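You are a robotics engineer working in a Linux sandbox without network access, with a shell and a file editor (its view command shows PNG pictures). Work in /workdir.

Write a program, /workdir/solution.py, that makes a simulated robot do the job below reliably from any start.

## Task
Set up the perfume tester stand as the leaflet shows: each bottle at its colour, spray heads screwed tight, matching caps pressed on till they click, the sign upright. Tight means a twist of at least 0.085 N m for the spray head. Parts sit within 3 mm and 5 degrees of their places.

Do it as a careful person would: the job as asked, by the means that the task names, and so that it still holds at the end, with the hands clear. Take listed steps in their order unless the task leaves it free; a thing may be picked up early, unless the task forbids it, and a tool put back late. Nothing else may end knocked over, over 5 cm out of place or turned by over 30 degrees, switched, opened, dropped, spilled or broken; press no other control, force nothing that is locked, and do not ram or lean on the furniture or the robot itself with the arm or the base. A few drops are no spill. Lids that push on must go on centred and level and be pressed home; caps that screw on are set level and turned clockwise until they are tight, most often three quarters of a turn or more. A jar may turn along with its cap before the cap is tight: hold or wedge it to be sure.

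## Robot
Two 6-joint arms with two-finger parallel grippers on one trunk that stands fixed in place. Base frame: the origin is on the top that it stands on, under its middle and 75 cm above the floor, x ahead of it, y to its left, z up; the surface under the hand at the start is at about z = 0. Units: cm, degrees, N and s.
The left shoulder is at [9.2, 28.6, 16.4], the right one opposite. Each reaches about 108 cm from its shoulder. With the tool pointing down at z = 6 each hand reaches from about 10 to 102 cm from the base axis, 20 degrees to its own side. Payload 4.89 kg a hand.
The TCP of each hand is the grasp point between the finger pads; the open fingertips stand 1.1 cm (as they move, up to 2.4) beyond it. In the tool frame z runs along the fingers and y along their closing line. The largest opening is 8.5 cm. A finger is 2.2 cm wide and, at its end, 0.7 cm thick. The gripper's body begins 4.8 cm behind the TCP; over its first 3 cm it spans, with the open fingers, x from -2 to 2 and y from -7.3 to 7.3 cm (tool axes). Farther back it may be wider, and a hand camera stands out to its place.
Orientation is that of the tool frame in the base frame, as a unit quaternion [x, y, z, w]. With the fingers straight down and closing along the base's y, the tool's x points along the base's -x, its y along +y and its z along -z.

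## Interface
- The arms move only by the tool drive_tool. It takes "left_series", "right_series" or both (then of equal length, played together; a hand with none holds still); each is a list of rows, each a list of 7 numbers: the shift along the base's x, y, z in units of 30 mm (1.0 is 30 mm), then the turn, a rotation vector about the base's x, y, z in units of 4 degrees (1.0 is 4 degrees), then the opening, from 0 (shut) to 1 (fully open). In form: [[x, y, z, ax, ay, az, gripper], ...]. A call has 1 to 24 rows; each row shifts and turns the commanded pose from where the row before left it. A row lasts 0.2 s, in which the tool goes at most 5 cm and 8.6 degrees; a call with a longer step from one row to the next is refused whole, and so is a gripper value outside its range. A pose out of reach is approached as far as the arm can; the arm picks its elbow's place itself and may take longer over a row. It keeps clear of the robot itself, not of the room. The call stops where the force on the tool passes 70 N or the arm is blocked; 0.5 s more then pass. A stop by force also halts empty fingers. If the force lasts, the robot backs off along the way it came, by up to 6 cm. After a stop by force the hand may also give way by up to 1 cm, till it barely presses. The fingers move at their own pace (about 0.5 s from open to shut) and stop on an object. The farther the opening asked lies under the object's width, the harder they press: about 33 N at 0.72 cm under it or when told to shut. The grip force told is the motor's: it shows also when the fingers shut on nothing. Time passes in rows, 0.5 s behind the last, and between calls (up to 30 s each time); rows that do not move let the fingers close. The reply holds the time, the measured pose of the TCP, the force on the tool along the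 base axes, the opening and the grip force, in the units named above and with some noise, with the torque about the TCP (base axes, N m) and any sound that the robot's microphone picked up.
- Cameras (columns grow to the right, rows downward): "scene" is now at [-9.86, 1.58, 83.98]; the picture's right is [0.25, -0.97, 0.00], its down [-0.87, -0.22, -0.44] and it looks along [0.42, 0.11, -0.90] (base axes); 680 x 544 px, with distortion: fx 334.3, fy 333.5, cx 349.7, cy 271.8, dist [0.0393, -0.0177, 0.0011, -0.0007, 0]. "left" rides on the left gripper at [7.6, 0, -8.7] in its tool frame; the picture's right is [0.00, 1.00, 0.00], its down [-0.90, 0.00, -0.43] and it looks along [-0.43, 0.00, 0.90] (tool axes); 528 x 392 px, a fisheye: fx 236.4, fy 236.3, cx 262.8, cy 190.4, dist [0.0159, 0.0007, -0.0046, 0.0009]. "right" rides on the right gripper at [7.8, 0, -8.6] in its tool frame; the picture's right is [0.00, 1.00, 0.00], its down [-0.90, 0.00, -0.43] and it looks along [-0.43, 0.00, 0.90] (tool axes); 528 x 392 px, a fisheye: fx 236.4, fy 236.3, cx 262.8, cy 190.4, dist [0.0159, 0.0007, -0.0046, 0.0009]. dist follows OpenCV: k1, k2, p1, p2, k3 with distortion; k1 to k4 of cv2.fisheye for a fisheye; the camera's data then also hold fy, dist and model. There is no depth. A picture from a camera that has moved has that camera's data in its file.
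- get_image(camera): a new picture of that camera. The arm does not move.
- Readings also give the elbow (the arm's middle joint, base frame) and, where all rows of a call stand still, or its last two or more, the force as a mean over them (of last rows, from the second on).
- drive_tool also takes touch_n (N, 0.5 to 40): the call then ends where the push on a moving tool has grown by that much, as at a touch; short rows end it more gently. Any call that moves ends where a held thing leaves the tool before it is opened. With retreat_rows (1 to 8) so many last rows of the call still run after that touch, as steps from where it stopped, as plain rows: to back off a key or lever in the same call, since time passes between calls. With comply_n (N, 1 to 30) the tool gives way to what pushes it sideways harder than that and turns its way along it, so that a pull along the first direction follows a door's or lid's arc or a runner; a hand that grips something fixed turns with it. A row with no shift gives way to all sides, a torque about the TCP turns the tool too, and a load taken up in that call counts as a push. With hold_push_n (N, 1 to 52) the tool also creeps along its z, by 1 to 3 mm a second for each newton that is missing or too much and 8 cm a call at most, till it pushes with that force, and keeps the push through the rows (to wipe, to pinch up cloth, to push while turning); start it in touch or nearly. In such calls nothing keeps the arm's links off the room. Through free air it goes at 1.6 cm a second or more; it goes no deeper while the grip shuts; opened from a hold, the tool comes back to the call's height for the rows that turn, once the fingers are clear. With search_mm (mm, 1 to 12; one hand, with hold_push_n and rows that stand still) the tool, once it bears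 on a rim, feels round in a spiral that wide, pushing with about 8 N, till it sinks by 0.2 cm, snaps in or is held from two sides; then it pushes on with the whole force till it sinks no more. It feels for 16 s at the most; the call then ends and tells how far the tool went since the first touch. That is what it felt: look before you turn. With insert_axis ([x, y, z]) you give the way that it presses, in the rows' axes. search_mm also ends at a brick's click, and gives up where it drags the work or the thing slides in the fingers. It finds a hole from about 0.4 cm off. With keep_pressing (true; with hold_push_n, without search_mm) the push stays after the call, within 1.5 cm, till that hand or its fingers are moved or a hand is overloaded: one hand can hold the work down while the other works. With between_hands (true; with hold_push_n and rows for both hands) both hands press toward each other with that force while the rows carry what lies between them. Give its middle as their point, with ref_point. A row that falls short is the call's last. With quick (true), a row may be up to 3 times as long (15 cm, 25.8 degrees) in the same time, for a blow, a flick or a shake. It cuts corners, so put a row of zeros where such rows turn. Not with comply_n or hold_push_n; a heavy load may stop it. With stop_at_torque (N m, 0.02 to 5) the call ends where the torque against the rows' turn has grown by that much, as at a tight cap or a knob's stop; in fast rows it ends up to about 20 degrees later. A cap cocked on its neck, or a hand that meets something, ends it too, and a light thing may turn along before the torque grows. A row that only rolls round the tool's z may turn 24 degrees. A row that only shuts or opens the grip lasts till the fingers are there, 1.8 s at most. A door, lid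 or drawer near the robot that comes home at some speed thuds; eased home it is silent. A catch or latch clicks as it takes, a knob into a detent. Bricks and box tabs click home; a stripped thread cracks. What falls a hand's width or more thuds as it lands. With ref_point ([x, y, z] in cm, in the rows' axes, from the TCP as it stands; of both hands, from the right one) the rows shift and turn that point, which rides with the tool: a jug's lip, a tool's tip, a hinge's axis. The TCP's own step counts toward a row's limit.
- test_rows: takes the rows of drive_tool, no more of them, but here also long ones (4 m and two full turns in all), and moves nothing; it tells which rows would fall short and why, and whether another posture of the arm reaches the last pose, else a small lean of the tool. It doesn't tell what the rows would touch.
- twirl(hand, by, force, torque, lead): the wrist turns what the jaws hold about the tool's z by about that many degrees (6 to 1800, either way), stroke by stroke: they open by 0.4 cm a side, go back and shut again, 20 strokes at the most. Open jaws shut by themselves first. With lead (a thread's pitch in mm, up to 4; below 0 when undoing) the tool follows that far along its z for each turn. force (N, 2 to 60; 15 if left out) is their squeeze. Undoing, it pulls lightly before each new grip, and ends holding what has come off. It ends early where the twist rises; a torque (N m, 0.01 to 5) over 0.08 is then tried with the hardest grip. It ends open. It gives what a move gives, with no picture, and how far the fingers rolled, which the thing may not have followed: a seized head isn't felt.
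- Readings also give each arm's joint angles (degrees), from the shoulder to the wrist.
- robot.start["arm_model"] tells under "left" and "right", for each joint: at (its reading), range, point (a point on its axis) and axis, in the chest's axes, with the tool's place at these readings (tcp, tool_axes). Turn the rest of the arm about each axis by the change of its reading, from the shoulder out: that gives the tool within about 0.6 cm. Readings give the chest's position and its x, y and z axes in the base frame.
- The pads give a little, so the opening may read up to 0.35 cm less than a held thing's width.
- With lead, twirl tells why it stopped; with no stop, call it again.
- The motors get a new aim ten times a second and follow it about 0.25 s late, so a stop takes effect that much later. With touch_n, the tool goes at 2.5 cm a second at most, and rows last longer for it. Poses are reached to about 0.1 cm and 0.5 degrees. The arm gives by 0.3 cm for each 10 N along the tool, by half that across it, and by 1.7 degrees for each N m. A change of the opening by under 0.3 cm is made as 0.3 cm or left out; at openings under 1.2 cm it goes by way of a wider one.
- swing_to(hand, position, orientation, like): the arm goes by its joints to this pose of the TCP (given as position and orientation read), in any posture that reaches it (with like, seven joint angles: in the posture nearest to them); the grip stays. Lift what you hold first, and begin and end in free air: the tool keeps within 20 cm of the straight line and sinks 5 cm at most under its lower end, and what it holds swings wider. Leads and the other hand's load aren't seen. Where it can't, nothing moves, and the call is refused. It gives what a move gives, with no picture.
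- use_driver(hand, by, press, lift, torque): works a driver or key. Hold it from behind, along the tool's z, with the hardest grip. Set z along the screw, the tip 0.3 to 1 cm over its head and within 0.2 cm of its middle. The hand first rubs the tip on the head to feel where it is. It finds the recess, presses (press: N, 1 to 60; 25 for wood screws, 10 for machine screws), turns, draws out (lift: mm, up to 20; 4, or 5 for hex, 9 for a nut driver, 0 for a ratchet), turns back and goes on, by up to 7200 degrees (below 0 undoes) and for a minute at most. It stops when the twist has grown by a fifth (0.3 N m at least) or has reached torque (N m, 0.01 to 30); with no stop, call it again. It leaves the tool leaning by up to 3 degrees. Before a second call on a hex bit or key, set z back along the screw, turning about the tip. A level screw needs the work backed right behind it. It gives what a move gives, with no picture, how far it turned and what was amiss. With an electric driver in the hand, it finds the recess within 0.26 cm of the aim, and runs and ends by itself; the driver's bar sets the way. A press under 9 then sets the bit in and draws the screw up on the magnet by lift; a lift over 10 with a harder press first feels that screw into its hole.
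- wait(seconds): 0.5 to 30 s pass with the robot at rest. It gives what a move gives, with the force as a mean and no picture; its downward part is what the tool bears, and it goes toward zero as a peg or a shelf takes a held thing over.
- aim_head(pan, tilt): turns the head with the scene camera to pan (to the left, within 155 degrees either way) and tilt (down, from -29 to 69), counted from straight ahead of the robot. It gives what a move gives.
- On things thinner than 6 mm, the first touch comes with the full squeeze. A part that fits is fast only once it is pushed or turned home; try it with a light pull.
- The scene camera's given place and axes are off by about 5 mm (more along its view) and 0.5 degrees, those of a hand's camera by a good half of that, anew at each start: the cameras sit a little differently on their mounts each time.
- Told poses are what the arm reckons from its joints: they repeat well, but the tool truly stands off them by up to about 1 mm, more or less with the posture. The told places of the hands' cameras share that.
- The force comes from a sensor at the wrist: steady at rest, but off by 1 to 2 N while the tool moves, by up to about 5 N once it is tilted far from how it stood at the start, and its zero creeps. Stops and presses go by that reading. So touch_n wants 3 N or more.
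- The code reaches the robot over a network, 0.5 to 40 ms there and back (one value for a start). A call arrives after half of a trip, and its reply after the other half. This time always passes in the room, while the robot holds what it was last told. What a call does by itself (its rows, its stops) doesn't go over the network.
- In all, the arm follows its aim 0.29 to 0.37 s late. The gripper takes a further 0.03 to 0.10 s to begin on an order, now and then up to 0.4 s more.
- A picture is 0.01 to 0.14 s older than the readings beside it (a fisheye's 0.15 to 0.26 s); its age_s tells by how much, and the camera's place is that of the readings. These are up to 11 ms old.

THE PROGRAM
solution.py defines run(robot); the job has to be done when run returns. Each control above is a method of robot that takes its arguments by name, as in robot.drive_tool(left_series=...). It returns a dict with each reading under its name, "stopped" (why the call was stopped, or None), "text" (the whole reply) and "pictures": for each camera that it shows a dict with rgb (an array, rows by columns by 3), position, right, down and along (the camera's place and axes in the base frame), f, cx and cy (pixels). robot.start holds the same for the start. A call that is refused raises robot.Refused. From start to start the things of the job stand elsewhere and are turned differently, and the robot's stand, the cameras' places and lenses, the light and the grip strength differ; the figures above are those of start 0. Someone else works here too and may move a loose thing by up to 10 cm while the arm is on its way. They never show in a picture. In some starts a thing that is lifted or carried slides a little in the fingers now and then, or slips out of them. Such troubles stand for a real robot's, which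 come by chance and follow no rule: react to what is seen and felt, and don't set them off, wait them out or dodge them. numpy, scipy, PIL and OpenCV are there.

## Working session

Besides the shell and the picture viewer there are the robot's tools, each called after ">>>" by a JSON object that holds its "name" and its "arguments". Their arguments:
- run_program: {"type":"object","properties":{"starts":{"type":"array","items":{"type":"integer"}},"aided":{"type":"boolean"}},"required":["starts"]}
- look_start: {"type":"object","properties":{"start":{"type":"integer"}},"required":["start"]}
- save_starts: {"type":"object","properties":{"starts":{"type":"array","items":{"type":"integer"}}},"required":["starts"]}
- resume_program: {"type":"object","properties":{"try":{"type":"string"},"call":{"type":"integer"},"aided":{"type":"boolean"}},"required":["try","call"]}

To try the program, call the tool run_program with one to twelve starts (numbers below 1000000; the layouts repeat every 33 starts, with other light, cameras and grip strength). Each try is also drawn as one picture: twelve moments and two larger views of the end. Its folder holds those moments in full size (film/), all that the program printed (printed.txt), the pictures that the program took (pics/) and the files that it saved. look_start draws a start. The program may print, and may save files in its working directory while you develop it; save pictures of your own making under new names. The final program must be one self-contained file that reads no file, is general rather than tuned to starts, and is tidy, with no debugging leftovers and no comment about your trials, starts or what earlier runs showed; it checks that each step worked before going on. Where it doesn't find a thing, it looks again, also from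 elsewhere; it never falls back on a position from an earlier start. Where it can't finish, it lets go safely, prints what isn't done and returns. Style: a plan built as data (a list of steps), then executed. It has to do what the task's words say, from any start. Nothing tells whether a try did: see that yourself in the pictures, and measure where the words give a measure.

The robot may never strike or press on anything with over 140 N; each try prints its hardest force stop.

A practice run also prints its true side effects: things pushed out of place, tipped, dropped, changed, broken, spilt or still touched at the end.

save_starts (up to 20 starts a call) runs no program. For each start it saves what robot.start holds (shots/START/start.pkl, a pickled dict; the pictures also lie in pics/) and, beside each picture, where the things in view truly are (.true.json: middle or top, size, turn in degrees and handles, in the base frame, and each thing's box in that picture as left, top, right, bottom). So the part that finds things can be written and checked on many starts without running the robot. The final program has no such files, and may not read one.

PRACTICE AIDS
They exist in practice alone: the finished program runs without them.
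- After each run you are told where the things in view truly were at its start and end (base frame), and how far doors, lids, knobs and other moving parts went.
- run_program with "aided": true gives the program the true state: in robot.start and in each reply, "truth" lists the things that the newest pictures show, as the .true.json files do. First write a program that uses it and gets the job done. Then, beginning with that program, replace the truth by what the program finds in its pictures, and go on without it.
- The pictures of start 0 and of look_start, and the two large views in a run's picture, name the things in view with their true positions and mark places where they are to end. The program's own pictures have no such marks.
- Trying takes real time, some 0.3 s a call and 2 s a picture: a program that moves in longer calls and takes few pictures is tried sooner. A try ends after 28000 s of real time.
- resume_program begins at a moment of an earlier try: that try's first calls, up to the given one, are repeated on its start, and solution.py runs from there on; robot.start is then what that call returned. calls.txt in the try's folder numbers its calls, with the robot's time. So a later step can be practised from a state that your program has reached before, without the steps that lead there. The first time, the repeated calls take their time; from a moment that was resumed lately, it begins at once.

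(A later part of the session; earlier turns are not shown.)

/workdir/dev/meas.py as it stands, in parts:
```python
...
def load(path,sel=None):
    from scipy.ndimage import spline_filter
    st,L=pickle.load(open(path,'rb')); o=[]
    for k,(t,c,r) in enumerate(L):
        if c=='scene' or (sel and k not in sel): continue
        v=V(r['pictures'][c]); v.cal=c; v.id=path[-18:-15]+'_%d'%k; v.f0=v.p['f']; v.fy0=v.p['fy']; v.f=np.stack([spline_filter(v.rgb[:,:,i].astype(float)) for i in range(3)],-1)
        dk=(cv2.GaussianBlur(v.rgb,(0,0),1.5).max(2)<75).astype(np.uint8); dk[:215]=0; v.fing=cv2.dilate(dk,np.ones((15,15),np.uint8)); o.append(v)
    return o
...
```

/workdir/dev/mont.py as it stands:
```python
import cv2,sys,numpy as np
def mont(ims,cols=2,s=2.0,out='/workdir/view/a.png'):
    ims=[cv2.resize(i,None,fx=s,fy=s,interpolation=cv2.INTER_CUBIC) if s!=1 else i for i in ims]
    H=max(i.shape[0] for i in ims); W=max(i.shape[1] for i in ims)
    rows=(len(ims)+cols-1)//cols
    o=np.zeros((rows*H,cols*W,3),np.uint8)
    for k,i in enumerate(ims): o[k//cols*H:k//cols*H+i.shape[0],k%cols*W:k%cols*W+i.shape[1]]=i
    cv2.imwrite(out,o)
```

```bash
cd /workdir; python3 dev/layouts.py; cat dev/meas.py; cat shots/5/pics/000_scene.true.json | head -c 2500
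```

```text
0 S(28,-18,1.8|-179,0) Bn4 Cn4 H(32,44,1.2|-168,89)(38,14,2.0|-6,89)n4 G(40,31,8.3|-90,4) L P
1 S(29,-10,1.8|-105,0) By(29,44,1.8|-87,90)n4 Cy(20,6,1.6|-171,90)n4 H(34,38,4.8|-101,12)(37,11,2.0|147,89)n4 G(41,31,8.3|-90,3) L P
2 S(30,-10,1.8|-95,0) By(26,45,1.8|-164,90)n4 Cb(21,43,1.6|18,88)n4 H(34,44,1.2|-24,89)(32,25,2.0|-6,89)(38,15,2.0|5,89)n4 G(41,31,8.3|-90,4) L P
3 S(29,-10,1.8|-55,0) Bn4 Cb(25,40,1.9|-107,0)n4 H(34,41,1.1|-37,83)(38,18,2.0|169,89)(38,14,2.0|169,89)n4 G(40,31,8.3|-90,4) L(56,15,13.3|-90,0) P(30,24,2.9|-90,0)
4 S(28,-9,1.8|-29,0) Bn4 Cy(19,7,1.9|72,0)n4 H(37,40,1.2|-108,89)(38,21,2.0|20,89)(38,9,2.0|103,89)n4 G(40,31,8.3|-90,4) L(55,15,13.3|-92,0) P(30,24,2.9|-90,0)
5 S(26,-12,1.8|33,0) Bn4 Cy(22,6,1.6|7,90)n4 H(31,23,2.0|5,89)(38,8,1.2|-5,89)n4 G(40,31,8.3|-90,4) L P
6 S(32,-10,1.8|90,0) Bn4 Cb(25,40,2.3|-10,17)n4 H(34,43,1.2|149,89)(39,19,2.0|-35,89)n4 G(40,31,8.3|-90,4) L(55,18,13.3|-91,0) P
7 S(29,-12,1.8|-159,0) By(29,45,1.8|-105,90)n4 Cn4 H(44,46,1.2|16,89)(38,15,2.0|11,89)n4 G(40,31,8.3|-90,4) L P
8 S(27,-12,1.8|-166,0) Bb(25,4,1.8|153,90)n4 Cn4 H(32,26,2.0|0,89)(36,1,1.2|98,89)n4 G(41,31,8.3|-90,4) L P
9 S(28,-13,1.8|-163,0) Bn4 Cn4 H(38,36,2.0|-2,89)(38,25,2.0|-175,89)(35,8,1.2|72,89)n4 G(40,31,8.3|-90,4) L(55,21,13.3|-90,0) P
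10 S(29,-7,1.8|-82,0) By(30,45,1.8|16,90)n4 Cb(25,42,1.6|-173,90)n4 H(38,44,1.2|10,89)(37,19,2.0|171,89)(32,14,2.0|-9,89)n4 G(40,31,8.3|-90,4) L(55,17,13.3|-92,0) P
11 S(30,-14,1.8|5,0) Bb(28,8,3.8|-90,0)n4 Cn4 H(38,28,2.0|-175,89)(38,21,2.0|158,89)(38,6,1.1|-144,84)n4 G(40,31,8.3|-90,4) L P
12 S(28,-11,1.8|-51,0) Bn4 Cb(21,43,1.6|-177,88)n4 H(37,40,1.2|94,89)(39,8,1.2|-104,89)n4 G(40,31,8.3|-90,4) L(55,16,13.3|-91,0) P
13 S(28,-14,1.8|22,0) By(32,44,1.8|-104,90)n4 Cb(24,42,1.6|166,88)n4 H(35,39,1.2|110,89)(32,16,2.0|6,89)n4 G(40,31,8.3|-90,4) L(56,16,13.3|-89,0) P
14 S(26,-9,1.8|47,0) Bn4 Cy(19,6,1.6|-5,90)n4 H(37,37,2.0|1,89)(38,19,2.0|162,89)(38,3,1.2|92,89)n4 G(40,31,8.3|-90,4) L P
15 S(26,-11,1.8|-100,0) Bn4 Cn4 H(38,41,1.0|-17,82)(37,20,2.0|5,89)(32,8,2.0|-158,89)n4 G(40,31,8.3|-90,4) L P
16 S(32,-7,1.8|-58,0) Bn4 Cn4 H(38,34,2.0|-178,89)(38,22,2.0|-18,89)n4 G(40,31,8.3|-90,4) L(56,15,13.3|-90,0) P
17 S(32,-8,1.8|-52,0) By(28,45,1.8|-169,90)n4 Cb(21,43,1.6|163,88)n4 H(36,40,1.2|-149,89)(36,31,5.0|146,4)(38,14,2.0|-176,89)n4 G(40,31,8.3|-90,4) L(56,15,13.3|-90,0) P
18 S(30,-14,1.8|19,0) Bb(28,4,1.8|-118,90)n4 Cn4 H(38,33,2.0|0,89)(37,20,2.0|-1,89)(38,7,1.1|-121,86)n4 G(40,31,8.3|-90,4) L P
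19 S(24,-11,1.8|-55,0) Bb(28,5,1.8|-35,90)n4 Cn4 H(38,42,1.1|-31,83)(39,20,2.0|-41,89)(40,2,1.2|122,89)n4 G(40,31,8.3|-90,4) L(56,16,13.3|-90,0) P
20 S(26,-10,1.8|162,0) By(26,44,1.8|-159,90)n4 Cn4 H(36,36,2.0|166,89)(37,22,2.0|12,89)(36,6,1.2|89,89)n4 G(40,32,8.3|-88,4) L P
21 S(30,-12,1.8|-93,0) Bn4 Cn4 H(30,43,1.2|-66,89)(38,31,2.0|-15,89)(32,18,2.0|11,89)(39,14,2.0|139,89)n4 G(40,31,8.3|-90,4) L(56,18,13.3|-91,0) P
22 S(31,-10,1.8|-86,0) Bn4 Cn4 H(39,20,2.0|-159,89)(39,10,2.0|-156,89)n4 G(40,31,8.3|-90,4) L(55,17,13.3|-90,0) P
23 S(23,-10,1.8|-10,0) By(30,45,1.8|65,90)n4 Cn4 H(35,42,1.2|-67,89)(32,19,2.0|-4,89)(32,12,2.0|-21,89)n4 G(41,31,8.3|-90,3) L(56,16,13.3|-88,0) P
24 S(25,-11,1.8|155,0) Bn4 Cy(19,6,1.6|174,90)n4 H(39,18,2.0|176,89)(36,6,1.2|130,89)n4 G(40,31,8.3|-90,4) L P
25 S(30,-11,1.8|49,0) Bn4 Cn4 H(36,42,1.2|103,89)(38,23,2.0|5,89)(35,4,1.2|-52,89)n4 G(40,31,8.3|-90,4) L(54,17,13.3|-91,0) P
26 S(27,-8,1.8|-90,0) Bn4 Cn4 H(37,41,1.2|82,89)(32,22,2.0|-12,89)(38,3,1.2|91,89)n4 G(40,31,8.3|-90,4) L(55,17,13.3|-89,0) P
27 S(23,-13,1.8|-148,0) Bn4 Cn4 H(38,34,2.0|-178,89)(39,15,2.0|-24,89)n4 G(40,31,8.3|-90,4) L P
28 S(30,-8,1.8|61,0) By(30,41,4.1|-116,16)n4 Cb(22,42,1.6|177,90)n4 H(38,43,1.2|37,89)(32,22,2.0|10,89)(37,10,1.2|-2,89)n4 G(40,31,8.3|-90,4) L(56,15,13.3|-88,0) P(30,24,2.9|-90,0)
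29 S(26,-11,1.8|-159,0) By(26,41,4.1|-54,18)n4 Cn4 H(31,6,1.2|45,89)n4 G(40,31,8.3|-90,4) L(55,16,13.3|-91,0) P
30 S(30,-7,1.8|-100,0) Bn4 Cn4 H(30,42,1.2|-65,89)(38,16,2.0|-10,89)n4 G(41,31,8.3|-90,4) L(55,18,13.3|-93,0) P(30,24,2.9|-90,0)
31 S(30,-16,1.8|-3,0) Bb(30,7,3.8|0,0)n4 Cy(20,7,1.9|-12,0)n4 H(38,26,2.0|-11,89)(38,18,2.0|-3,89)(36,9,1.2|-9,89)n4 G(40,31,8.3|-90,4) L(56,24,13.3|-92,0) P
32 S(26,-9,1.8|132,0) By(32,41,4.1|-38,17)n4 Cn4 H(38,38,2.7|-172,125)(38,21,2.0|161,89)(38,14,2.0|142,89)n4 G(40,31,8.3|-90,4) L(55,15,13.3|-87,0) P
{'green mint tester', 'green tester cap', 'blue ocean tester', 'pink tester cap', 'blue tester cap', 'scent sign', 'spray head', 'yellow lemon tester', 'perfume spray bottle', 'tester stand', 'tester stand leaflet', 'pink rose tester', 'perfume bottle trigger', 'yellow tester cap', 'tester parts board'}
import sys; sys.path.insert(0,'/workdir/dev')
from cam0 import *; from mont import *
from scipy.optimize import least_squares
from scipy.ndimage import map_coordinates
A=np.array
class Sh:
    def __init__(s): s.r=[]; s.sol=[]
    def add(s,P,T,N1,N2,rad,name):
        n=len(P); b=lambda x:np.broadcast_to(A(x,float),(n,3)); s.r.append((b(P),b(T),b(N1),b(N2),np.full(n,rad),np.full(n,name,dtype=object)))
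    def line(s,a,b,n1,n2,rad,name,n=8):
        a,b=A(a,float),A(b,float); u=np.linspace(0.12,0.88,n)[:,None]; s.add(a+(b-a)*u,(b-a)/np.linalg.norm(b-a),n1,n2,rad,name)
    def box(s,lo,hi,rad,name,n=8):
        lo,hi=A(lo,float),A(hi,float); s.sol.append(('b',lo,hi)); lo=lo+rad; hi=hi-rad; E=np.eye(3)
        for k in range(3):
            i,j=(k+1)%3,(k+2)%3
            for si in (0,1):
                for sj in (0,1):
                    a=lo.copy();b=hi.copy(); a[i]=b[i]=(lo,hi)[si][i]; a[j]=b[j]=(lo,hi)[sj][j]
                    s.line(a,b,E[i]*(2*si-1),E[j]*(2*sj-1),rad,name,n)
    def rect(s,c,u,v,nrm,name,n=6):
        c,u,v=A(c,float),A(u,float),A(v,float)
        for a,b in ((u,v),(-u,v),(v,u),(-v,u)): s.line(c+a-b,c+a+b,nrm,nrm,0,name,n)
    def ring(s,c,r,up,rad,name,flat=False,n=24):
        t=np.arange(n)*2*np.pi/n; d=np.stack([np.cos(t),np.sin(t),0*t],1); T=np.stack([-np.sin(t),np.cos(t),0*t],1)
        s.add(A(c,float)+d*(r-rad)-A([0,0,up*rad]),T,[0,0,up],[0,0,up] if flat else d,rad,name)
    def cyl(s,z0,z1,r,name,rad=0,ends=(1,1),n=6):
        s.sol.append(('c',z0,z1,r))
        for sg in (1,-1): s.line([0,0,z0],[0,0,z1],[0,0,0],[0,0,0],sg*r,name,n)
        if ends[0]: s.ring([0,0,z0],r,-1,0,name)
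        if ends[1]: s.ring([0,0,z1],r,1,rad,name)
    def done(s):
        s.P,s.T,s.N1,s.N2,s.rad,s.name=[np.concatenate(x) for x in zip(*s.r)]; return s
    def pts(s,c):
        v=c-s.P; f1=(v*s.N1).sum(1); f2=(v*s.N2).sum(1); limb=(abs(s.N1).sum(1)==0); L=np.linalg.norm(v,axis=1)
        m=np.cross(s.T,v); d=np.linalg.norm(m,axis=1); m/=d[:,None]
        sg=np.where(limb,1,np.sign((m*(s.N1+s.N2)).sum(1)))
        w=np.cross(m,s.T); k=abs(s.rad)/d
        X=s.P+m*(sg*s.rad*np.sqrt(1-np.minimum(k,.9)**2))[:,None]+w*(abs(s.rad)*k)[:,None]
        ok=limb|np.where(s.rad>0,f1*f2<0,np.maximum(f1,f2)>0.2*L)
        return X,ok&(d>0.3*L)
    def hides(s,X,c):
        d=c-X; L=np.linalg.norm(d,axis=1); d=d/L[:,None]; h=np.zeros(len(X),bool); e=0.03
        with np.errstate(all='ignore'):
          for q in s.sol:
            if q[0]=='b':
                a=(q[1]+e-X)/d;b=(q[2]-e-X)/d; t0=np.minimum(a,b).max(1);t1=np.maximum(a,b).min(1)
                h|=(t1>t0)&(t1>0.4)&(t0<L)
            else:
                a=(d[:,:2]**2).sum(1);b=(X[:,:2]*d[:,:2]).sum(1);cc=(X[:,:2]**2).sum(1)-(q[3]-e)**2;D=np.sqrt(b*b-a*cc)
                u=(q[1]+e-X[:,2])/d[:,2];w=(q[2]-e-X[:,2])/d[:,2]
                t0=np.maximum((-b-D)/a,np.minimum(u,w));t1=np.minimum((-b+D)/a,np.maximum(u,w)); h|=(t1>t0)&(t1>0.1)&(t0<L)
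        return h
def pose(p): return Rot.from_euler('ZXY',p[3:],degrees=True).as_matrix(),A(p[:3],float)
def fit(views,build,par,free,iters=(5,4,3,2,1.5,1.5),only=None):
    """build(par)-> list of (shape,pose); par: dict name->array"""
    idx=[(k,i) for k in free for i in (free[k] if free[k] is not None else range(len(par[k])))]
    def setp(x):
        for (k,i),y in zip(idx,x): par[k][i]=y
        for v in views:
            v.set(par[v.cal]); v.t=v.t+par.get(v.id,0); v.p['f']=v.f0*(1+par[v.cal+'f'][0]/100); v.p['fy']=v.fy0*(1+par[v.cal+'f'][0]/100)
    x=A([par[k][i] for k,i in idx])
    for reach in iters:
        setp(x); W=build(par); obs=[]
        for vi,v in enumerate(views):
            for oi,(sh,p) in enumerate(W):
                if only and oi not in only: continue
                R,t=pose(p); X,ok=sh.pts((v.t-t)@R); Xw=X@R.T+t
                for s2,p2 in W:
                    R2,t2=pose(p2); ok&=~s2.hides((Xw-t2)@R2,(v.t-t2)@R2)
                uv=v.proj(Xw); tt=v.proj(Xw+0.01*sh.T@R.T)-uv; tt/=np.linalg.norm(tt,axis=1)[:,None]; n=np.stack([-tt[:,1],tt[:,0]],1)
                ok&=(uv[:,1]>6)&(uv[:,1]<384)&(np.hypot(uv[:,0]-263,uv[:,1]-190)<250)&(np.linalg.norm(Xw-v.t,axis=1)<40)
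                I=np.nonzero(ok)[0]
                if not len(I): continue
                s=np.arange(-reach-1,reach+1.01,0.25); Q=uv[I,None]+n[I,None]*s[None,:,None]
                pr=np.stack([map_coordinates(v.f[:,:,c],[Q[...,1],Q[...,0]],order=3,prefilter=False) for c in range(3)],-1)
                g=np.linalg.norm(pr[:,4:]-pr[:,:-4],axis=2); ss=s[2:-2]; k=g.argmax(1); good=(k>0)&(k<len(ss)-1)&(g.max(1)>14)
                good&=map_coordinates(v.fing,[uv[I,1],uv[I,0]],order=0)==0
                k=np.clip(k,1,len(ss)-2); r=np.arange(len(I)); a,b,c=g[r,k-1],g[r,k],g[r,k+1]; o=ss[k]+0.25*0.5*(a-c)/(a-2*b+c-1e-9)
                I=I[good]; obs.append((vi,oi,I,uv[I]+n[I]*o[good,None],n[I]))
        def res(x):
            setp(x); W=build(par); o=[]
            for vi,oi,I,q,n in obs:
                v=views[vi]; sh,p=W[oi]; R,t=pose(p); X,_=sh.pts((v.t-t)@R); o.append(((v.proj(X[I]@R.T+t)-q)*n).sum(1))
            return np.concatenate(o+[0.3*(x-x0)])
        x0=x.copy()
        r=res(x); J=np.stack([(res(x+1e-3*e)-r)/1e-3 for e in np.eye(len(x))],1); dx=np.zeros(len(x))
        for sc in (reach,reach/2,reach/4,reach/5,reach/5):
            w=1/(1+((r+J@dx)/sc)**2); dx=-np.linalg.solve((J.T*w)@J,(J.T*w)@r)
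        x=x+dx
    r=res(x); print('n',len(r),'med',np.median(abs(r)).round(3))
    for k in free: print(k,np.round(par[k],3))
    return obs,r
def draw(v,W,s=3):
    im=cv2.resize(v.rgb[:,:,::-1],None,fx=s,fy=s,interpolation=cv2.INTER_CUBIC)
    for sh,p in W:
        R,t=pose(p); X,ok=sh.pts((v.t-t)@R); Xw=X@R.T+t
        for s2,p2 in W:
            R2,t2=pose(p2); ok&=~s2.hides((Xw-t2)@R2,(v.t-t2)@R2)
        for q in v.proj(Xw[ok]): cv2.circle(im,tuple(int(x) for x in np.round((q+0.5)*s-0.5)),1,(0,0,255),-1)
    return im
def load(path,sel=None):
    from scipy.ndimage import spline_filter
    st,L=pickle.load(open(path,'rb')); o=[]
    for k,(t,c,r) in enumerate(L):
        if c=='scene' or (sel and k not in sel): continue
        v=V(r['pictures'][c]); v.cal=c; v.id=path[-18:-15]+'_%d'%k; v.f0=v.p['f']; v.fy0=v.p['fy']; v.f=np.stack([spline_filter(v.rgb[:,:,i].astype(float)) for i in range(3)],-1)
        dk=(cv2.GaussianBlur(v.rgb,(0,0),1.5).max(2)<75).astype(np.uint8); dk[:215]=0; v.fing=cv2.dilate(dk,np.ones((15,15),np.uint8)); o.append(v)
    return o
def stand(d):
    s=Sh(); s.box([-d[0],-d[1],0],[d[0],d[1],d[2]],0,'body',14); Z=[0,0,1]
    for k in (-1.5,-.5,.5,1.5):
        s.rect([k*d[3],d[4],d[2]],[d[5],0,0],[0,d[6],0],Z,'pocket'); s.rect([k*d[3],d[7],d[2]+d[15]],[d[8],0,0],[0,d[9],0],Z,'label')
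        s.rect([k*d[3],-d[1],d[13]],[d[8],0,0],[0,0,d[14]],[0,-1,0],'flabel')
    s.rect([0,d[10],d[2]],[d[11],0,0],[0,d[12],0],Z,'slot'); return s.done()
def bottle(d):
    s=Sh(); s.box([-d[0],-d[0],0],[d[0],d[0],d[1]],d[2],'body'); s.cyl(d[1],d[3],d[4],'neck',ends=(0,0)); s.ring([0,0,d[3]],d[5],1,0,'bore',True); s.ring([0,0,d[3]],d[9],1,0.02,'lip')
    for n in ([1,0,0],[-1,0,0],[0,1,0],[0,-1,0]): n=A(n,float); s.rect(n*d[0]+[0,0,d[6]],np.cross(n,[0,0,1])*d[7],[0,0,d[8]],n,'label')
    return s.done()
def cap(d): s=Sh(); s.cyl(0,d[0],d[1],'cap',d[2]); return s.done()
def head(d):
    s=Sh(); s.cyl(0,d[1],d[0],'tube',ends=(1,0),n=10); s.cyl(d[1],d[2],d[3],'collar'); s.cyl(d[2],d[4],d[5],'button',0.08,ends=(0,1)); return s.done()
def sign(d): s=Sh(); s.box([-d[0],-d[1],0],[d[0],d[1],d[2]],0,'sign',14); [s.rect([0,k*d[1],d[3]],[d[4],0,0],[0,0,d[5]],[0,k,0],'banner') for k in (1,-1)]; return s.done()
def board(d):
    s=Sh(); s.box([-d[0],-d[1],0],[d[0],d[1],d[2]],0,'base',20); s.box([d[3],-d[5],d[2]],[d[4],d[5],d[6]],0,'rack',20)
    s.box([d[7],d[9],d[2]],[d[8],d[10],d[11]],0,'holder',12)
    for k in (-1.5,-.5,.5,1.5): s.ring([(d[3]+d[4])/2,k*d[12],d[6]],d[13],1,0,'hole',True,12)
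    return s.done()
{"time_s": 0.0, "things": [{"name": "tester stand", "centre": [25.9, -12.2, 1.8], "size": [27.0, 11.6, 3.6], "yaw": 33.0, "tilt": 0, "foot_top_z": [0.0, 3.6], "box": [390, 237, 485, 353]}, {"name": "pink rose tester", "centre": [28.0, 20.4, 4.6], "size": [3.6, 3.6, 7.6], "yaw": -90.0, "tilt": 0, "foot_top_z": [0.8, 8.4], "box": [298, 243, 317, 269]}, {"name": "yellow lemon tester", "centre": [28.0, 34.8, 4.6], "size": [3.6, 3.6, 7.6], "yaw": -90.0, "tilt": 0, "foot_top_z": [0.8, 8.4], "box": [241, 233, 264, 258]}, {"name": "blue ocean tester", "centre": [28.0, 13.2, 4.6], "size": [3.6, 3.6, 7.6], "yaw": -90.0, "tilt": 0, "foot_top_z": [0.8, 8.4], "box": [327, 248, 344, 273]}, {"name": "green mint tester", "centre": [28.0, 27.6, 4.6], "size": [3.6, 3.6, 7.6], "yaw": -90.0, "tilt": 0, "foot_top_z": [0.8, 8.4], "box": [269, 238, 290, 263]}, {"name": "scent sign", "centre": [40.5, 31.0, 8.3], "size": [12.0, 0.5, 15.0], "yaw": -90.0, "tilt": 4, "foot_top_z": [0.8, 15.8], "box": [248, 176, 304, 214]}, {"name": "spray head", "centre": [34.8, 34.8, 5.0], "size": [2.4, 2.4, 7.6], "yaw": -90.0, "tilt": 0, "foot_top_z": [1.2, 8.8], "box": [254, 210, 264, 223]}, {"name": "pink tester cap", "centre": [21.3, 27.6, 2.7], "size": [3.3, 3.3, 3.8], "yaw": -90.0, "tilt": 0, "foot_top_z": [0.8, 4.6], "box": [265, 267, 281, 286]}, {"name": "spray head", "centre": [34.8, 27.6, 5.0], "size": [2.4, 2.4, 7.6], "yaw": -90.0, "tilt": 0, "foot_top_z": [1.2, 8.8], "box": [281, 216, 291, 228]}, {"name": "yellow tester cap", "centre": [22.4, 6.2, 1.6], "size": [3.3, 3.3, 3.8], "yaw": 7.0, "tilt": 90, "foot_top_z": [-0.4, 3.6], "box": [351, 283, 367, 298]}, {"name": "spray head", "centre": [31.3, 22.8, 2.0], "size": [2.4, 2.4, 7.6], "yaw": 5.0, "tilt": 89, "foot_top_z": [0.7, 3.2],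 "box": [289, 243, 318, 251]}, {"name": "blue tester cap", "centre": [21.5, 36.8, 2.7], "size": [3.3, 3.3, 3.8], "yaw": -1.0, "tilt": 0, "foot_top_z": [0.8, 4.6]}, {"name": "spray head", "centre": [37.7, 8.3, 1.2], "size": [2.4, 2.4, 7.6], "yaw": -5.0, "tilt": 89, "foot_top_z": [-0.1, 2.4], "box": [353, 235, 376, 244]}, {"name": "green tester cap", "centre": [19.5, 20.7, 2.7], "size": [3.3, 3.3, 3.8], "yaw": -148.0, "tilt": 0, "foot_top_z": [0.8, 4.6], "box": [290, 279, 306, 297]}, {"name": "perfume bottle trigger", "centre": [66.2, -13.8, 2.9], "moves": "turns", "axis": [0.0, 0.0, -1.0], "pivot": [65.8, -11.6, 2.9], "now": -0.0, "shut_open": [0.0, 16.0], "box": [450, 163, 464, 167]}, {"name": "perfume spray bo
```

View /workdir/start0/pics/000_scene.png

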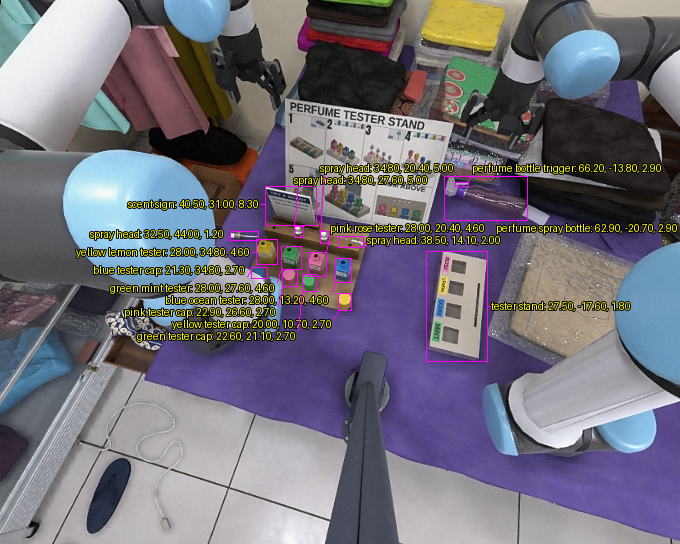

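```bash
cd /workdir; cat > /tmp/a.py <<'E'
import sys,pickle; sys.path.insert(0,'dev')
from mont import *
st,L=pickle.load(open('runs/003_start0/log.pkl','rb'))
print(len(L))
for k,(t,c,r) in enumerate(L):
    p=r['pictures'][c]; print(k,c,np.round(p['position'],1),np.round(p['along'],2))
ims=[r['pictures'][c]['rgb'][:,:,::-1] for t,c,r in L if c!='scene'][:9]
mont(ims,3,1.0)
E
python3 /tmp/a.py; python3 - <<'E'
import pickle
s=pickle.load(open('/workdir/shots/0/start.pkl','rb'))
print(s.keys()); print(s['arm_model']['left']); print(s['pictures'].keys())
for i in range(0,33,3):
    s=pickle.load(open(f'/workdir/shots/{i}/start.pkl','rb'))
    print(i,s['left_position'],s['right_position'],s['head pan, tilt'],s['chest position'],s['left_orientation'], s['pictures']['scene']['position'])
E
```

```text
24
0 left [42.3 38.7 44.6] [ 0.43 -0.   -0.9 ]
1 left [22.6 30.  34.7] [ 0.43 -0.   -0.9 ]
2 left [22.4 24.  28.6] [ 0.43 -0.   -0.9 ]
3 left [20.5 24.  22.6] [ 0.43 -0.   -0.9 ]
4 left [13.6 24.  18.6] [ 0.77 -0.01 -0.64]
5 left [13.3 24.  18.2] [ 0.79 -0.   -0.62]
6 left [22.3 12.  22.6] [ 0.44 -0.01 -0.9 ]
7 left [25.5 14.1 19.6] [ 0.43 -0.01 -0.9 ]
8 left [22.5 11.9 32.7] [ 0.43 -0.   -0.9 ]
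9 left [30.1 19.6 32.6] [-0.   -0.43 -0.9 ]
10 left [30.  47.7 28.6] [ 0.   -0.44 -0.9 ]
11 left [22.6 42.1 28.7] [ 0.42 -0.   -0.91]
12 left [25.5 44.  14.7] [ 0.43 -0.   -0.9 ]
13 left [22.5 42.  32.6] [ 0.43 -0.   -0.9 ]
14 right [ 20.3 -17.   33.8] [ 0.43 -0.   -0.9 ]
15 right [ 20.2 -17.   20.8] [ 0.42 -0.   -0.91]
16 right [28.  -9.3 20.7] [-0.   -0.43 -0.9 ]
17 right [27.9 -3.4 12.6] [ 0.01 -0.77 -0.63]
18 right [ 27.9 -24.8  28.6] [ 0.01  0.43 -0.9 ]
19 right [ 27.8 -24.8  28.6] [ 0.01  0.43 -0.9 ]
20 right [ 27.9 -24.8  28.6] [ 0.01  0.43 -0.9 ]
21 right [ 27.8 -24.8  28.6] [ 0.01  0.43 -0.9 ]
22 right [ 27.8 -24.8  28.6] [ 0.01  0.43 -0.9 ]
23 scene [-9.9  1.6 84. ] [ 0.42  0.11 -0.9 ]
dict_keys(['stopped', 'text', 'time', 'left_position', 'left_orientation', 'left_force', 'left_torque', 'left_width', 'left_grip_force', 'left_joint angles', 'left_elbow', 'right_position', 'right_orientation', 'right_force', 'right_torque', 'right_width', 'right_grip_force', 'right_joint angles', 'right_elbow', 'chest position', 'chest axes', 'head pan, tilt', 'pictures', 'arm_model'])
{'at': [-13.43, -9.98, 0.0, 101.5, 91.49, 89.96, -13.45], 'range': [[-170.0, 170.0], [-95.0, 112.0], [0.0, 0.0], [2.0, 164.0], [-66.0, 273.0], [-170.0, 170.0], [-175.0, 175.0]], 'point': [[6.0, 42.0, 0.0], [9.21, 28.58, 0.0], [9.21, 28.58, 0.0], [-1.0, 39.61, 41.86], [37.11, 48.71, 40.82], [40.06, 36.36, 40.82], [49.79, 38.67, 30.82]], 'axis': [[0.0, 0.0, -1.0], [-0.2323, 0.9727, 0.0], [0.0, 0.0, 0.0], [-0.2323, 0.9727, 0.0], [0.2323, -0.9727, 0.0], [0.9727, 0.2323, -0.0004], [0.0002, 0.0007, 1.0]], 'slides': [False, False, False, False, False, False, False], 'tcp': [49.78, 38.66, 16.61], 'tool_axes': [[-1.0, 0.0004, 0.0002], [0.0004, 1.0, -0.0007], [-0.0002, -0.0007, -1.0]]}
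dict_keys(['scene', 'right', 'left'])
0 [49.8, 38.66, 33.01] [54.6, -12.87, 30.46] [14.4, 64.0] [0.02, -0.01, 16.39] [0.0, 1.0, 0.0, 0.0] [-9.86  1.58 83.98]
3 [46.05, 42.69, 33.73] [47.39, -2.3, 35.77] [5.2, 63.1] [-0.01, -0.02, 16.4] [0.0, 1.0, 0.0, 0.0] [-9.56  0.58 84.09]
6 [56.02, 47.01, 25.08] [56.0, -3.48, 31.51] [18.2, 56.0] [0.01, -0.0, 16.41] [0.0, 1.0, 0.0, 0.0] [-8.87  2.34 84.65]
9 [47.69, 37.09, 29.79] [54.43, -13.45, 33.23] [6.7, 60.7] [-0.0, 0.01, 16.4] [0.0, 1.0, 0.001, -0.001] [-9.28  0.78 84.37]
12 [66.01, 46.01, 30.61] [56.04, -2.02, 30.51] [10.8, 62.2] [0.01, -0.01, 16.38] [0.0, 1.0, 0.0, 0.0] [-9.55  1.24 84.19]
15 [61.91, 47.77, 29.16] [55.13, -10.39, 30.1] [5.1, 62.4] [-0.01, 0.0, 16.4] [0.0, 1.0, 0.0, 0.0] [-9.47  0.58 84.17]
18 [57.73, 43.95, 36.01] [55.01, -11.06, 28.82] [15.0, 59.5] [0.0, 0.0, 16.41] [0.001, 1.0, 0.0, 0.002] [-9.33  1.79 84.51]
21 [52.21, 51.31, 29.73] [56.13, -0.88, 32.72] [13.1, 62.4] [-0.0, -0.0, 16.39] [0.0, 1.0, 0.0, 0.0] [-9.63  1.48 84.17]
24 [57.25, 49.15, 29.96] [54.49, -13.46, 34.6] [1.7, 65.0] [-0.02, -0.0, 16.38] [0.0, 1.0, 0.0, 0.0] [-9.78  0.19 83.88]
27 [57.19, 44.23, 29.27] [55.4, -8.86, 31.87] [9.1, 66.0] [-0.0, -0.0, 16.4] [0.0, 1.0, 0.0, 0.001] [-9.99  0.96 83.77]
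30 [39.41, 44.57, 33.2] [38.81, 1.34, 33.44] [12.6, 61.2] [0.01, 0.01, 16.41] [-0.001, 1.0, -0.001, -0.003] [-9.46  1.46 84.31]
```

View /workdir/view/a.png

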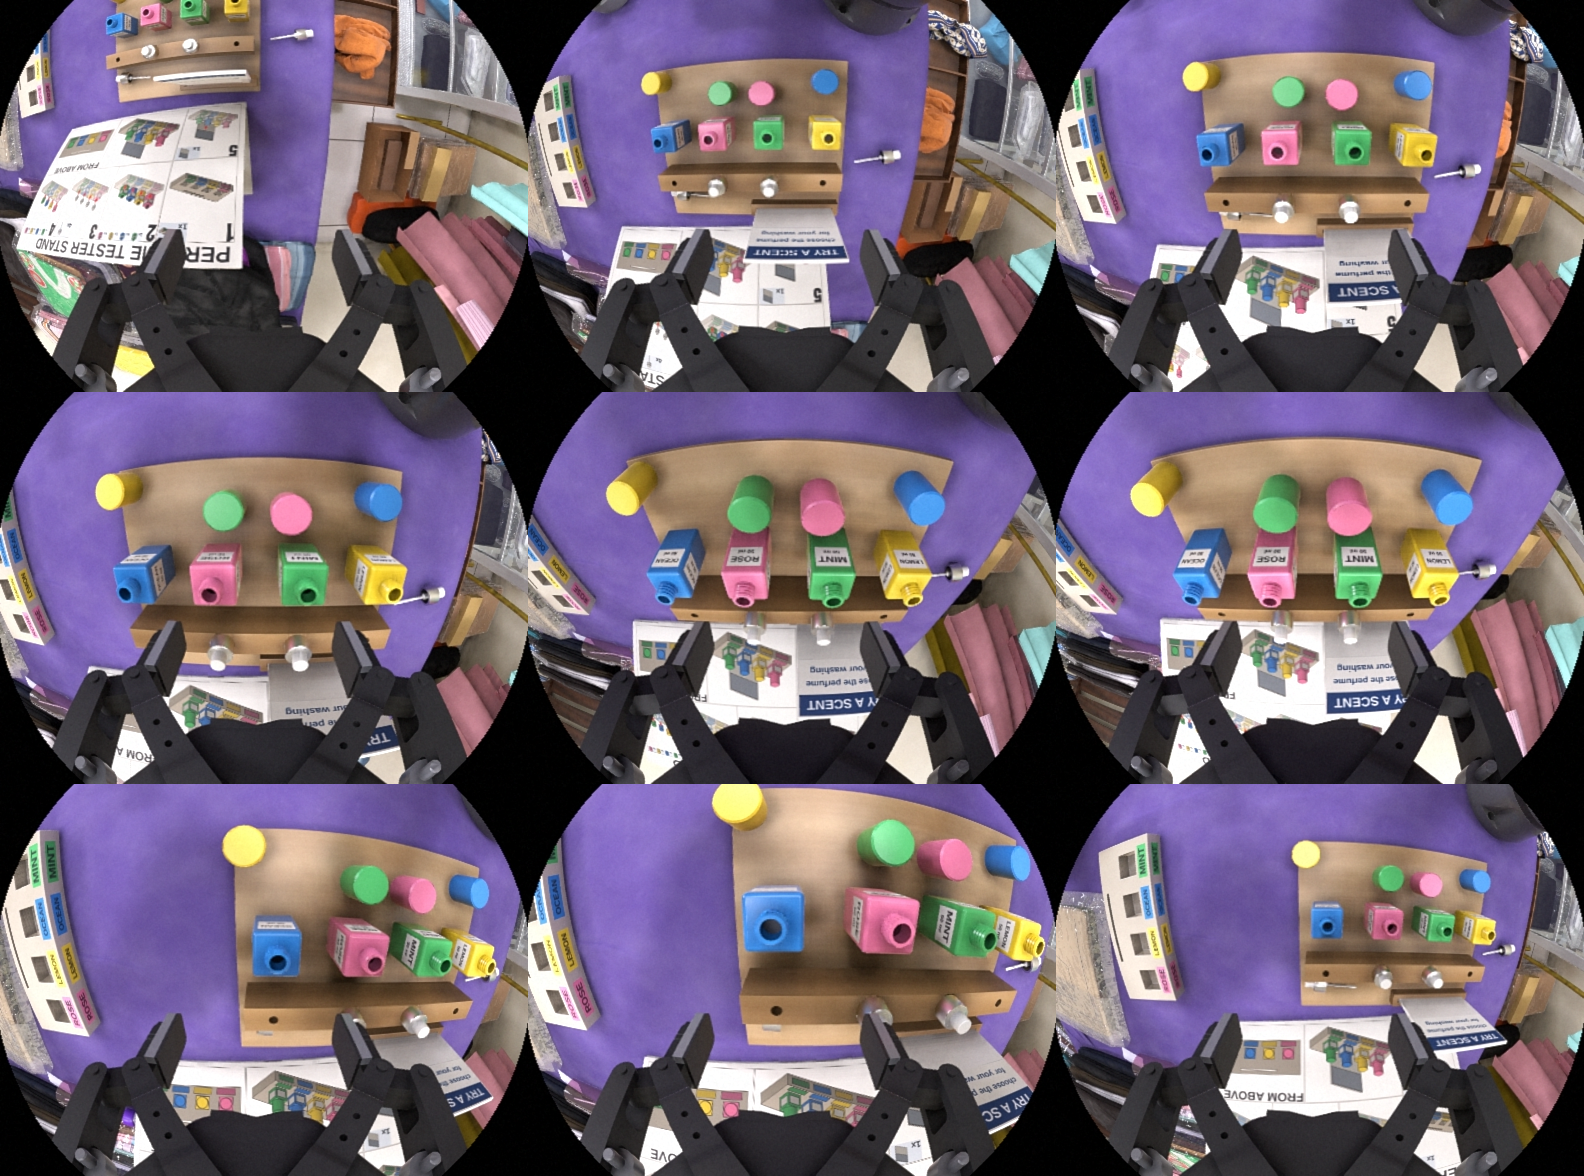

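```bash
cd /workdir; tail -n +48 solution.py; echo; cut -c1-150 runs/005_start0/calls.txt | tail -50; cut -c1-200 runs/005_start0/printed.txt | tail -30
```

```text
        return r
def run(robot):
  try: go(robot)
  finally: pickle.dump((robot.start,b.log,T),open('log.pkl','wb'))
T=[]
def go(robot):
    global b
    b=Bot(robot); h='left'; S=lambda t:b.show(h,t); S('start'); b.grip[h]=0.5
    yaw=-179.4; Rs=Rot.from_euler('z',yaw,degrees=True).as_matrix(); c=A([27.582,-17.653,0])
    pk=A([24.32,-16.48,0]); R=down(yaw+90)
    # torque check
    b.move(h,pk+[0,0,10.3],R,0.45,still=2); b.hold(h,1,0.0); b.hold(h,4); S('grip')
    for k in range(4):
        b.drive(h,[[0,0,0,0,0,-0.1,0]]*2+[[0]*7]*3); S('turn')
        if abs(b.last[h+'_torque'][2])>0.14: break
    b.hold(h,1,0.45); b.move(h,pk+[0,0,18],R,still=2); b.snap(h,names=['tester stand'])
    # cap
    b.move(h,[22.69,21.04,18],down(-90),0.55); b.move(h,[22.69,21.04,8.5],down(-90),still=2); S('pre'); b.snap(h)
    b.move(h,[22.69,21.04,4.8],down(-90),touch_n=5); S('down'); b.hold(h,1,0.0); S('shut')
    b.move(h,[22.69,21.04,18],down(-90),still=2); S('lift'); b.snap(h,names=['green tester cap'])
    b.move(h,pk+[0,0,18],R); b.move(h,pk+[0,0,15],R,still=2); S('over'); b.snap(h)
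    b.move(h,pk+[0.15,0,11],R,step=0.3,touch_n=4); S('touch'); b.snap(h,names=['green tester cap'])
    for f in (8,15,25,35,45):
        b.hold(h,5,hold_push_n=f); S('push%d'%f); b.snap(h,names=['green tester cap'])
    b.move(h,b.pose(h)[0]+[0,0,0.5],step=0.1,touch_n=3); S('pull'); b.hold(h,3); S('rest')
    b.hold(h,1,0.6); b.move(h,pk+[0,0,20],R,still=2); b.snap(h,names=['green tester cap'])
    # end pinch of the head behind the rack
    ax=A([np.sin(np.radians(-6.4)),-np.cos(np.radians(-6.4)),0]); m=A([38.983,17.803,1.98])+ax*6.09; Rp=down(-6.4)
    b.move(h,m+[0,0,18],Rp,4.2/8.5); b.move(h,m+[0,0,6],Rp,still=2); b.snap(h)
    b.move(h,m+[0,0,0.3+2.38],Rp,touch_n=4); S('down'); b.hold(h,1,0.0); S('shut'); b.snap(h,names=['spray'])
    b.move(h,m+[0,0,14],Rp,still=2); S('lift'); b.snap(h,names=['spray'])
    q=A([32,0,1.18]); Rp=down(-6.4+6.4); b.move(h,q+[0,0,14],Rp); b.move(h,q+[0,0,3.5],Rp); b.move(h,q+[0,0,2.5],Rp,step=0.3,touch_n=3); S('lay'); b.hold(h,1,4.2/8.5); b.snap(h,names=['spray'])
    b.move(h,q+[0,0,14],Rp,still=2); r=b.snap(h,names=['spray'])
    t=min((t for t in r['truth'] if t['name']=='spray head'),key=lambda t:abs(t['centre'][1]-2)); a=np.radians(t['yaw']); ax=A([np.sin(a),-np.cos(a),0])
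    col=A(t['centre'])+[0.08,-0.08,0]+ax*1.75; col[2]=1.18; az=np.degrees(np.arctan2(ax[1],ax[0])); Rl=down(az,45,az)
    tcp=col-Rl[:,2]*(2.42-0.45)+[0,0,0.1]; b.move(h,tcp-Rl[:,2]*4+[0,0,6],Rl,3.6/8.5); b.move(h,tcp-Rl[:,2]*4,Rl,still=2); S('pre'); b.snap(h)
    b.move(h,tcp,Rl,touch_n=4); S('down'); b.hold(h,1,0.0); S('shut'); b.snap(h,names=['spray'])
    b.move(h,tcp+[0,0,16],Rl,still=2); b.snap(h,names=['spray'])
    b.move(h,tcp+[0,0,16],down(az,-45,az),still=2); S('upright'); b.snap(h,names=['spray'])
    b.move(h,tcp+[0,0,16],Rl); b.move(h,tcp+[0,0,1],Rl); b.move(h,tcp,Rl,touch_n=3); b.hold(h,1,0.45); b.move(h,tcp+[0,0,24],Rl)
    # sign
    b.move(h,[32,20,26],down(90),0.3); b.move(h,[40.2,30.91,22],down(90),0.3,still=2)
    Rg=down(90,3.85,180); top=A([41.136-15*0.0671,30.912,15.77])
    b.move(h,top-Rg[:,2]*4,Rg); b.move(h,top+Rg[:,2]*0.6,Rg,touch_n=5); S('down'); b.hold(h,1,0.0); S('shut')
    b.move(h,top-Rg[:,2]*8,Rg,still=2); S('lift'); b.snap(h,names=['sign'])
    sl=c+Rs@A([0,4.4,3.6]); R=down(yaw+180); u=R[:,0]; Rt=Rot.from_rotvec(R[:,1]*np.radians(-3)).as_matrix()@R
    ct=A([6,0,14.45]); corner=sl+u*5.7
    print('tilt',(Rt@ct)[2],(Rt@(ct*[-1,1,1]))[2])
    b.move(h,[30,0,28],down(45)); b.move(h,corner+[0,0,8]-Rt@ct,Rt); b.move(h,corner+[0,0,0.6]-Rt@ct,Rt,still=2); S('over'); b.snap(h,names=['sign'])
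    b.move(h,corner+[0,0,-0.4]-Rt@ct,Rt,step=0.2,touch_n=3); S('touch'); b.snap(h,names=['sign'])
    if b.last['stopped']:
        b.hold(h,3,hold_push_n=4,search_mm=3); S('search'); b.snap(h,names=['sign'])
    b.move(h,b.pose(h)[0]+u*0.5,step=0.1,still=2); S('slide'); b.snap(h,names=['sign'])
    p,Q=b.pose(h); corner=p+Q@ct
    b.move(h,corner-u*0.1-R@ct,R,step=0.2,touch_n=4); S('level'); b.snap(h,names=['sign'])
    b.move(h,b.pose(h)[0]-[0,0,3],None,step=0.3,touch_n=6); S('bottom'); b.snap(h,names=['sign'])
    b.hold(h,1,0.3); b.move(h,sl+[0,0,22],R,still=2); b.snap(h,names=['sign','tester stand'])
    # reach
    b.move(h,[34,24,28],down(0)); p0,R0=b.pose(h); rng=np.random.default_rng(0)
    for k in range(160):
        a=np.radians(rng.uniform(-70,10)); p=A([6,42,0])+rng.uniform(15,34)*A([np.cos(a),np.sin(a),0]); p[2]=rng.uniform(4,18)
        Q=down(rng.uniform(-110,110),rng.choice([0,0,15,30,45]),rng.uniform(0,360))
        d=p-p0; rv=Rot.from_matrix(Q@R0.T).as_rotvec(degrees=True)
        try: T.append((p,Q,robot.test_rows(left_series=[[0,0,0]+[float(x) for x in rv/4]+[0.5],[float(x) for x in d/3]+[0,0,0,0.5]])['text']))
        except robot.Refused as e: print(e)
    S('end')

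45 87.6 s drive_tool
46 87.6 s get_image
47 115.3 s twirl
48 115.3 s get_image
49 151.2 s twirl
50 151.2 s get_image
51 152.3 s drive_tool
52 153.8 s drive_tool
53 153.8 s get_image
54 159.0 s drive_tool
55 159.8 s drive_tool
56 159.8 s get_image
57 160.7 s drive_tool
58 162.0 s drive_tool
59 163.0 s drive_tool
60 163.1 s get_image
61 167.9 s drive_tool
62 169.2 s drive_tool
63 169.2 s get_image
64 172.6 s drive_tool
65 172.7 s get_image
66 174.3 s drive_tool
67 174.3 s get_image
68 176.0 s drive_tool
69 176.0 s get_image
70 177.7 s drive_tool
71 177.7 s get_image
72 179.4 s drive_tool
73 179.4 s get_image
74 181.6 s drive_tool
75 183.1 s drive_tool
76 183.1 s get_image
77 188.6 s drive_tool
78 190.6 s drive_tool
79 190.7 s get_image
80 191.5 s drive_tool
81 194.0 s drive_tool
82 195.1 s drive_tool
83 196.9 s drive_tool
84 196.9 s get_image
85 201.2 s drive_tool
86 202.9 s drive_tool
87 202.9 s get_image
88 204.7 s drive_tool
89 221.9 s drive_tool
90 222.0 s get_image
91 223.2 s drive_tool
92 224.2 s drive_tool
93 225.9 s drive_tool
94 225.9 s get_image
lift t 163.0 [21.43, 33.8, 17.94] [-92.5   0.2  -0. ] F [1.0, -0.8, -0.2] T [0.09, 0.14, 0.01] w 0.0 26.5 None [] []
   truth 16 blue tester cap [21.3, 34.8, 2.7] -90.0 0 [0.8, 4.6]
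over t 169.2 [24.44, -16.46, 15.06] [-89.    0.3  -0.2] F [0.9, -0.6, 0.8] T [0.09, 0.13, 0.01] w 0.0 26.6 None [] []
STOP stopped in row 14 (left hand): the force on the tool changed by as much as was asked; the commanded pose now lies on the row's line, as far along as the tool got
touch t 172.6 [24.44, -16.47, 12.82] [-89.7  -0.1  -0.2] F [0.5, -0.5, 1.4] T [0.13, 0.1, 0.01] w 0.0 26.5 stopped in row 14 (left hand): the force on the tool changed by as much as was asked; the com
   truth 18 blue tester cap [21.3, 34.8, 2.7] -90.0 0 [0.8, 4.6]
push10 t 174.3 [24.45, -16.49, 12.81] [-89.7  -0.2  -0.3] F [-0.4, 1.4, 9.7] T [0.22, 0.13, -0.03] w 0.0 22.7 None [] []
   truth 19 blue tester cap [21.3, 34.8, 2.7] -90.0 0 [0.8, 4.6]
push20 t 176.0 [24.47, -16.52, 12.8] [-89.8  -0.2  -0.4] F [-1.7, 4.1, 19.1] T [0.23, 0.15, -0.09] w 0.0 23.2 None [] []
   truth 20 blue tester cap [21.3, 34.8, 2.7] -90.0 0 [0.8, 4.6]
push30 t 177.7 [24.48, -16.51, 12.79] [-89.8  -0.4  -0.4] F [-2.6, 4.6, 29.7] T [0.26, 0.18, -0.12] w 0.0 23.0 None [] []
   truth 21 blue tester cap [21.3, 34.8, 2.7] -90.0 0 [0.8, 4.6]
push45 t 179.4 [24.5, -16.57, 12.76] [-90.   -0.5  -0.5] F [-4.2, 8.1, 45.7] T [0.4, 0.26, -0.21] w 0.0 22.8 None [] []
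   truth 22 blue tester cap [21.3, 34.8, 2.7] -90.0 0 [0.8, 4.6]
   truth 23 blue tester cap [21.3, 34.8, 2.7] -90.0 0 [0.8, 4.6]
down t 194.0 [40.19, 30.86, 15.23] [90.1  0.1 -4. ] F [0.9, -0.4, 0.5] T [0.04, 0.15, 0.03] w 2.51 0.0 None [] []
shut t 195.1 [40.09, 30.83, 15.21] [90.1  0.1 -4. ] F [0.9, -0.4, 0.5] T [0.12, 0.17, 0.03] w 0.49 30.2 None [] []
lift t 196.9 [39.21, 30.92, 29.72] [89.6 -0.1 -3.8] F [0.6, -0.7, -0.6] T [0.09, 0.09, 0.0] w 0.49 30.0 None [] []
   truth 25 scent sign [39.7, 31.0, 22.8] -90.0 4 [15.3, 30.3]
over t 202.9 [27.76, -21.91, 18.65] [ 0.9  0.  -0.1] F [0.8, -0.3, 0.0] T [0.04, 0.12, 0.02] w 0.49 30.2 None [] []
   truth 26 scent sign [27.9, -21.9, 11.7] -179.0 0 [4.2, 19.2]
STOP stopped in row 6 (left hand): the force on the tool changed by as much as was asked; the commanded pose now lies on the row's line, as far along as the tool got
touch t 204.7 [27.74, -21.91, 18.05] [ 0.9  0.  -0.2] F [1.0, -0.6, 0.9] T [0.08, 0.08, 0.02] w 0.49 30.5 stopped in row 6 (left hand): the force on the tool changed by as much as was asked; the comma
search t 221.9 [27.46, -22.1, 17.23] [ 1.5  0.1 -1. ] F [2.2, 0.0, 4.2] T [0.25, -0.31, -0.13] w 0.53 30.4 None ['the left tool went since the first touch: [-0.31, -0.19, -0.8]'] ['the left tool went 
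   truth 27 tester stand [27.5, -17.6, 1.8] -179.0 0 [0.0, 3.6]
   truth 27 scent sign [28.3, -22.1, 10.4] -179.0 8 [2.2, 18.7]
STOP stopped in row 3 (left hand): the force on the tool changed by as much as was asked; the commanded pose now lies on the row's line, as far along as the tool got
bottom t 223.2 [27.31, -22.11, 17.14] [ 1.4  0.2 -0.3] F [1.5, -0.5, -0.2] T [0.22, 0.1, -0.05] w 0.49 30.2 stopped in row 3 (left hand): the force on the tool changed by as much as was asked; the com
   truth 28 tester stand [27.5, -17.6, 1.8] -179.0 0 [0.0, 3.6]
   truth 28 scent sign [27.6, -22.1, 10.1] -179.0 11 [1.6, 18.6]
```

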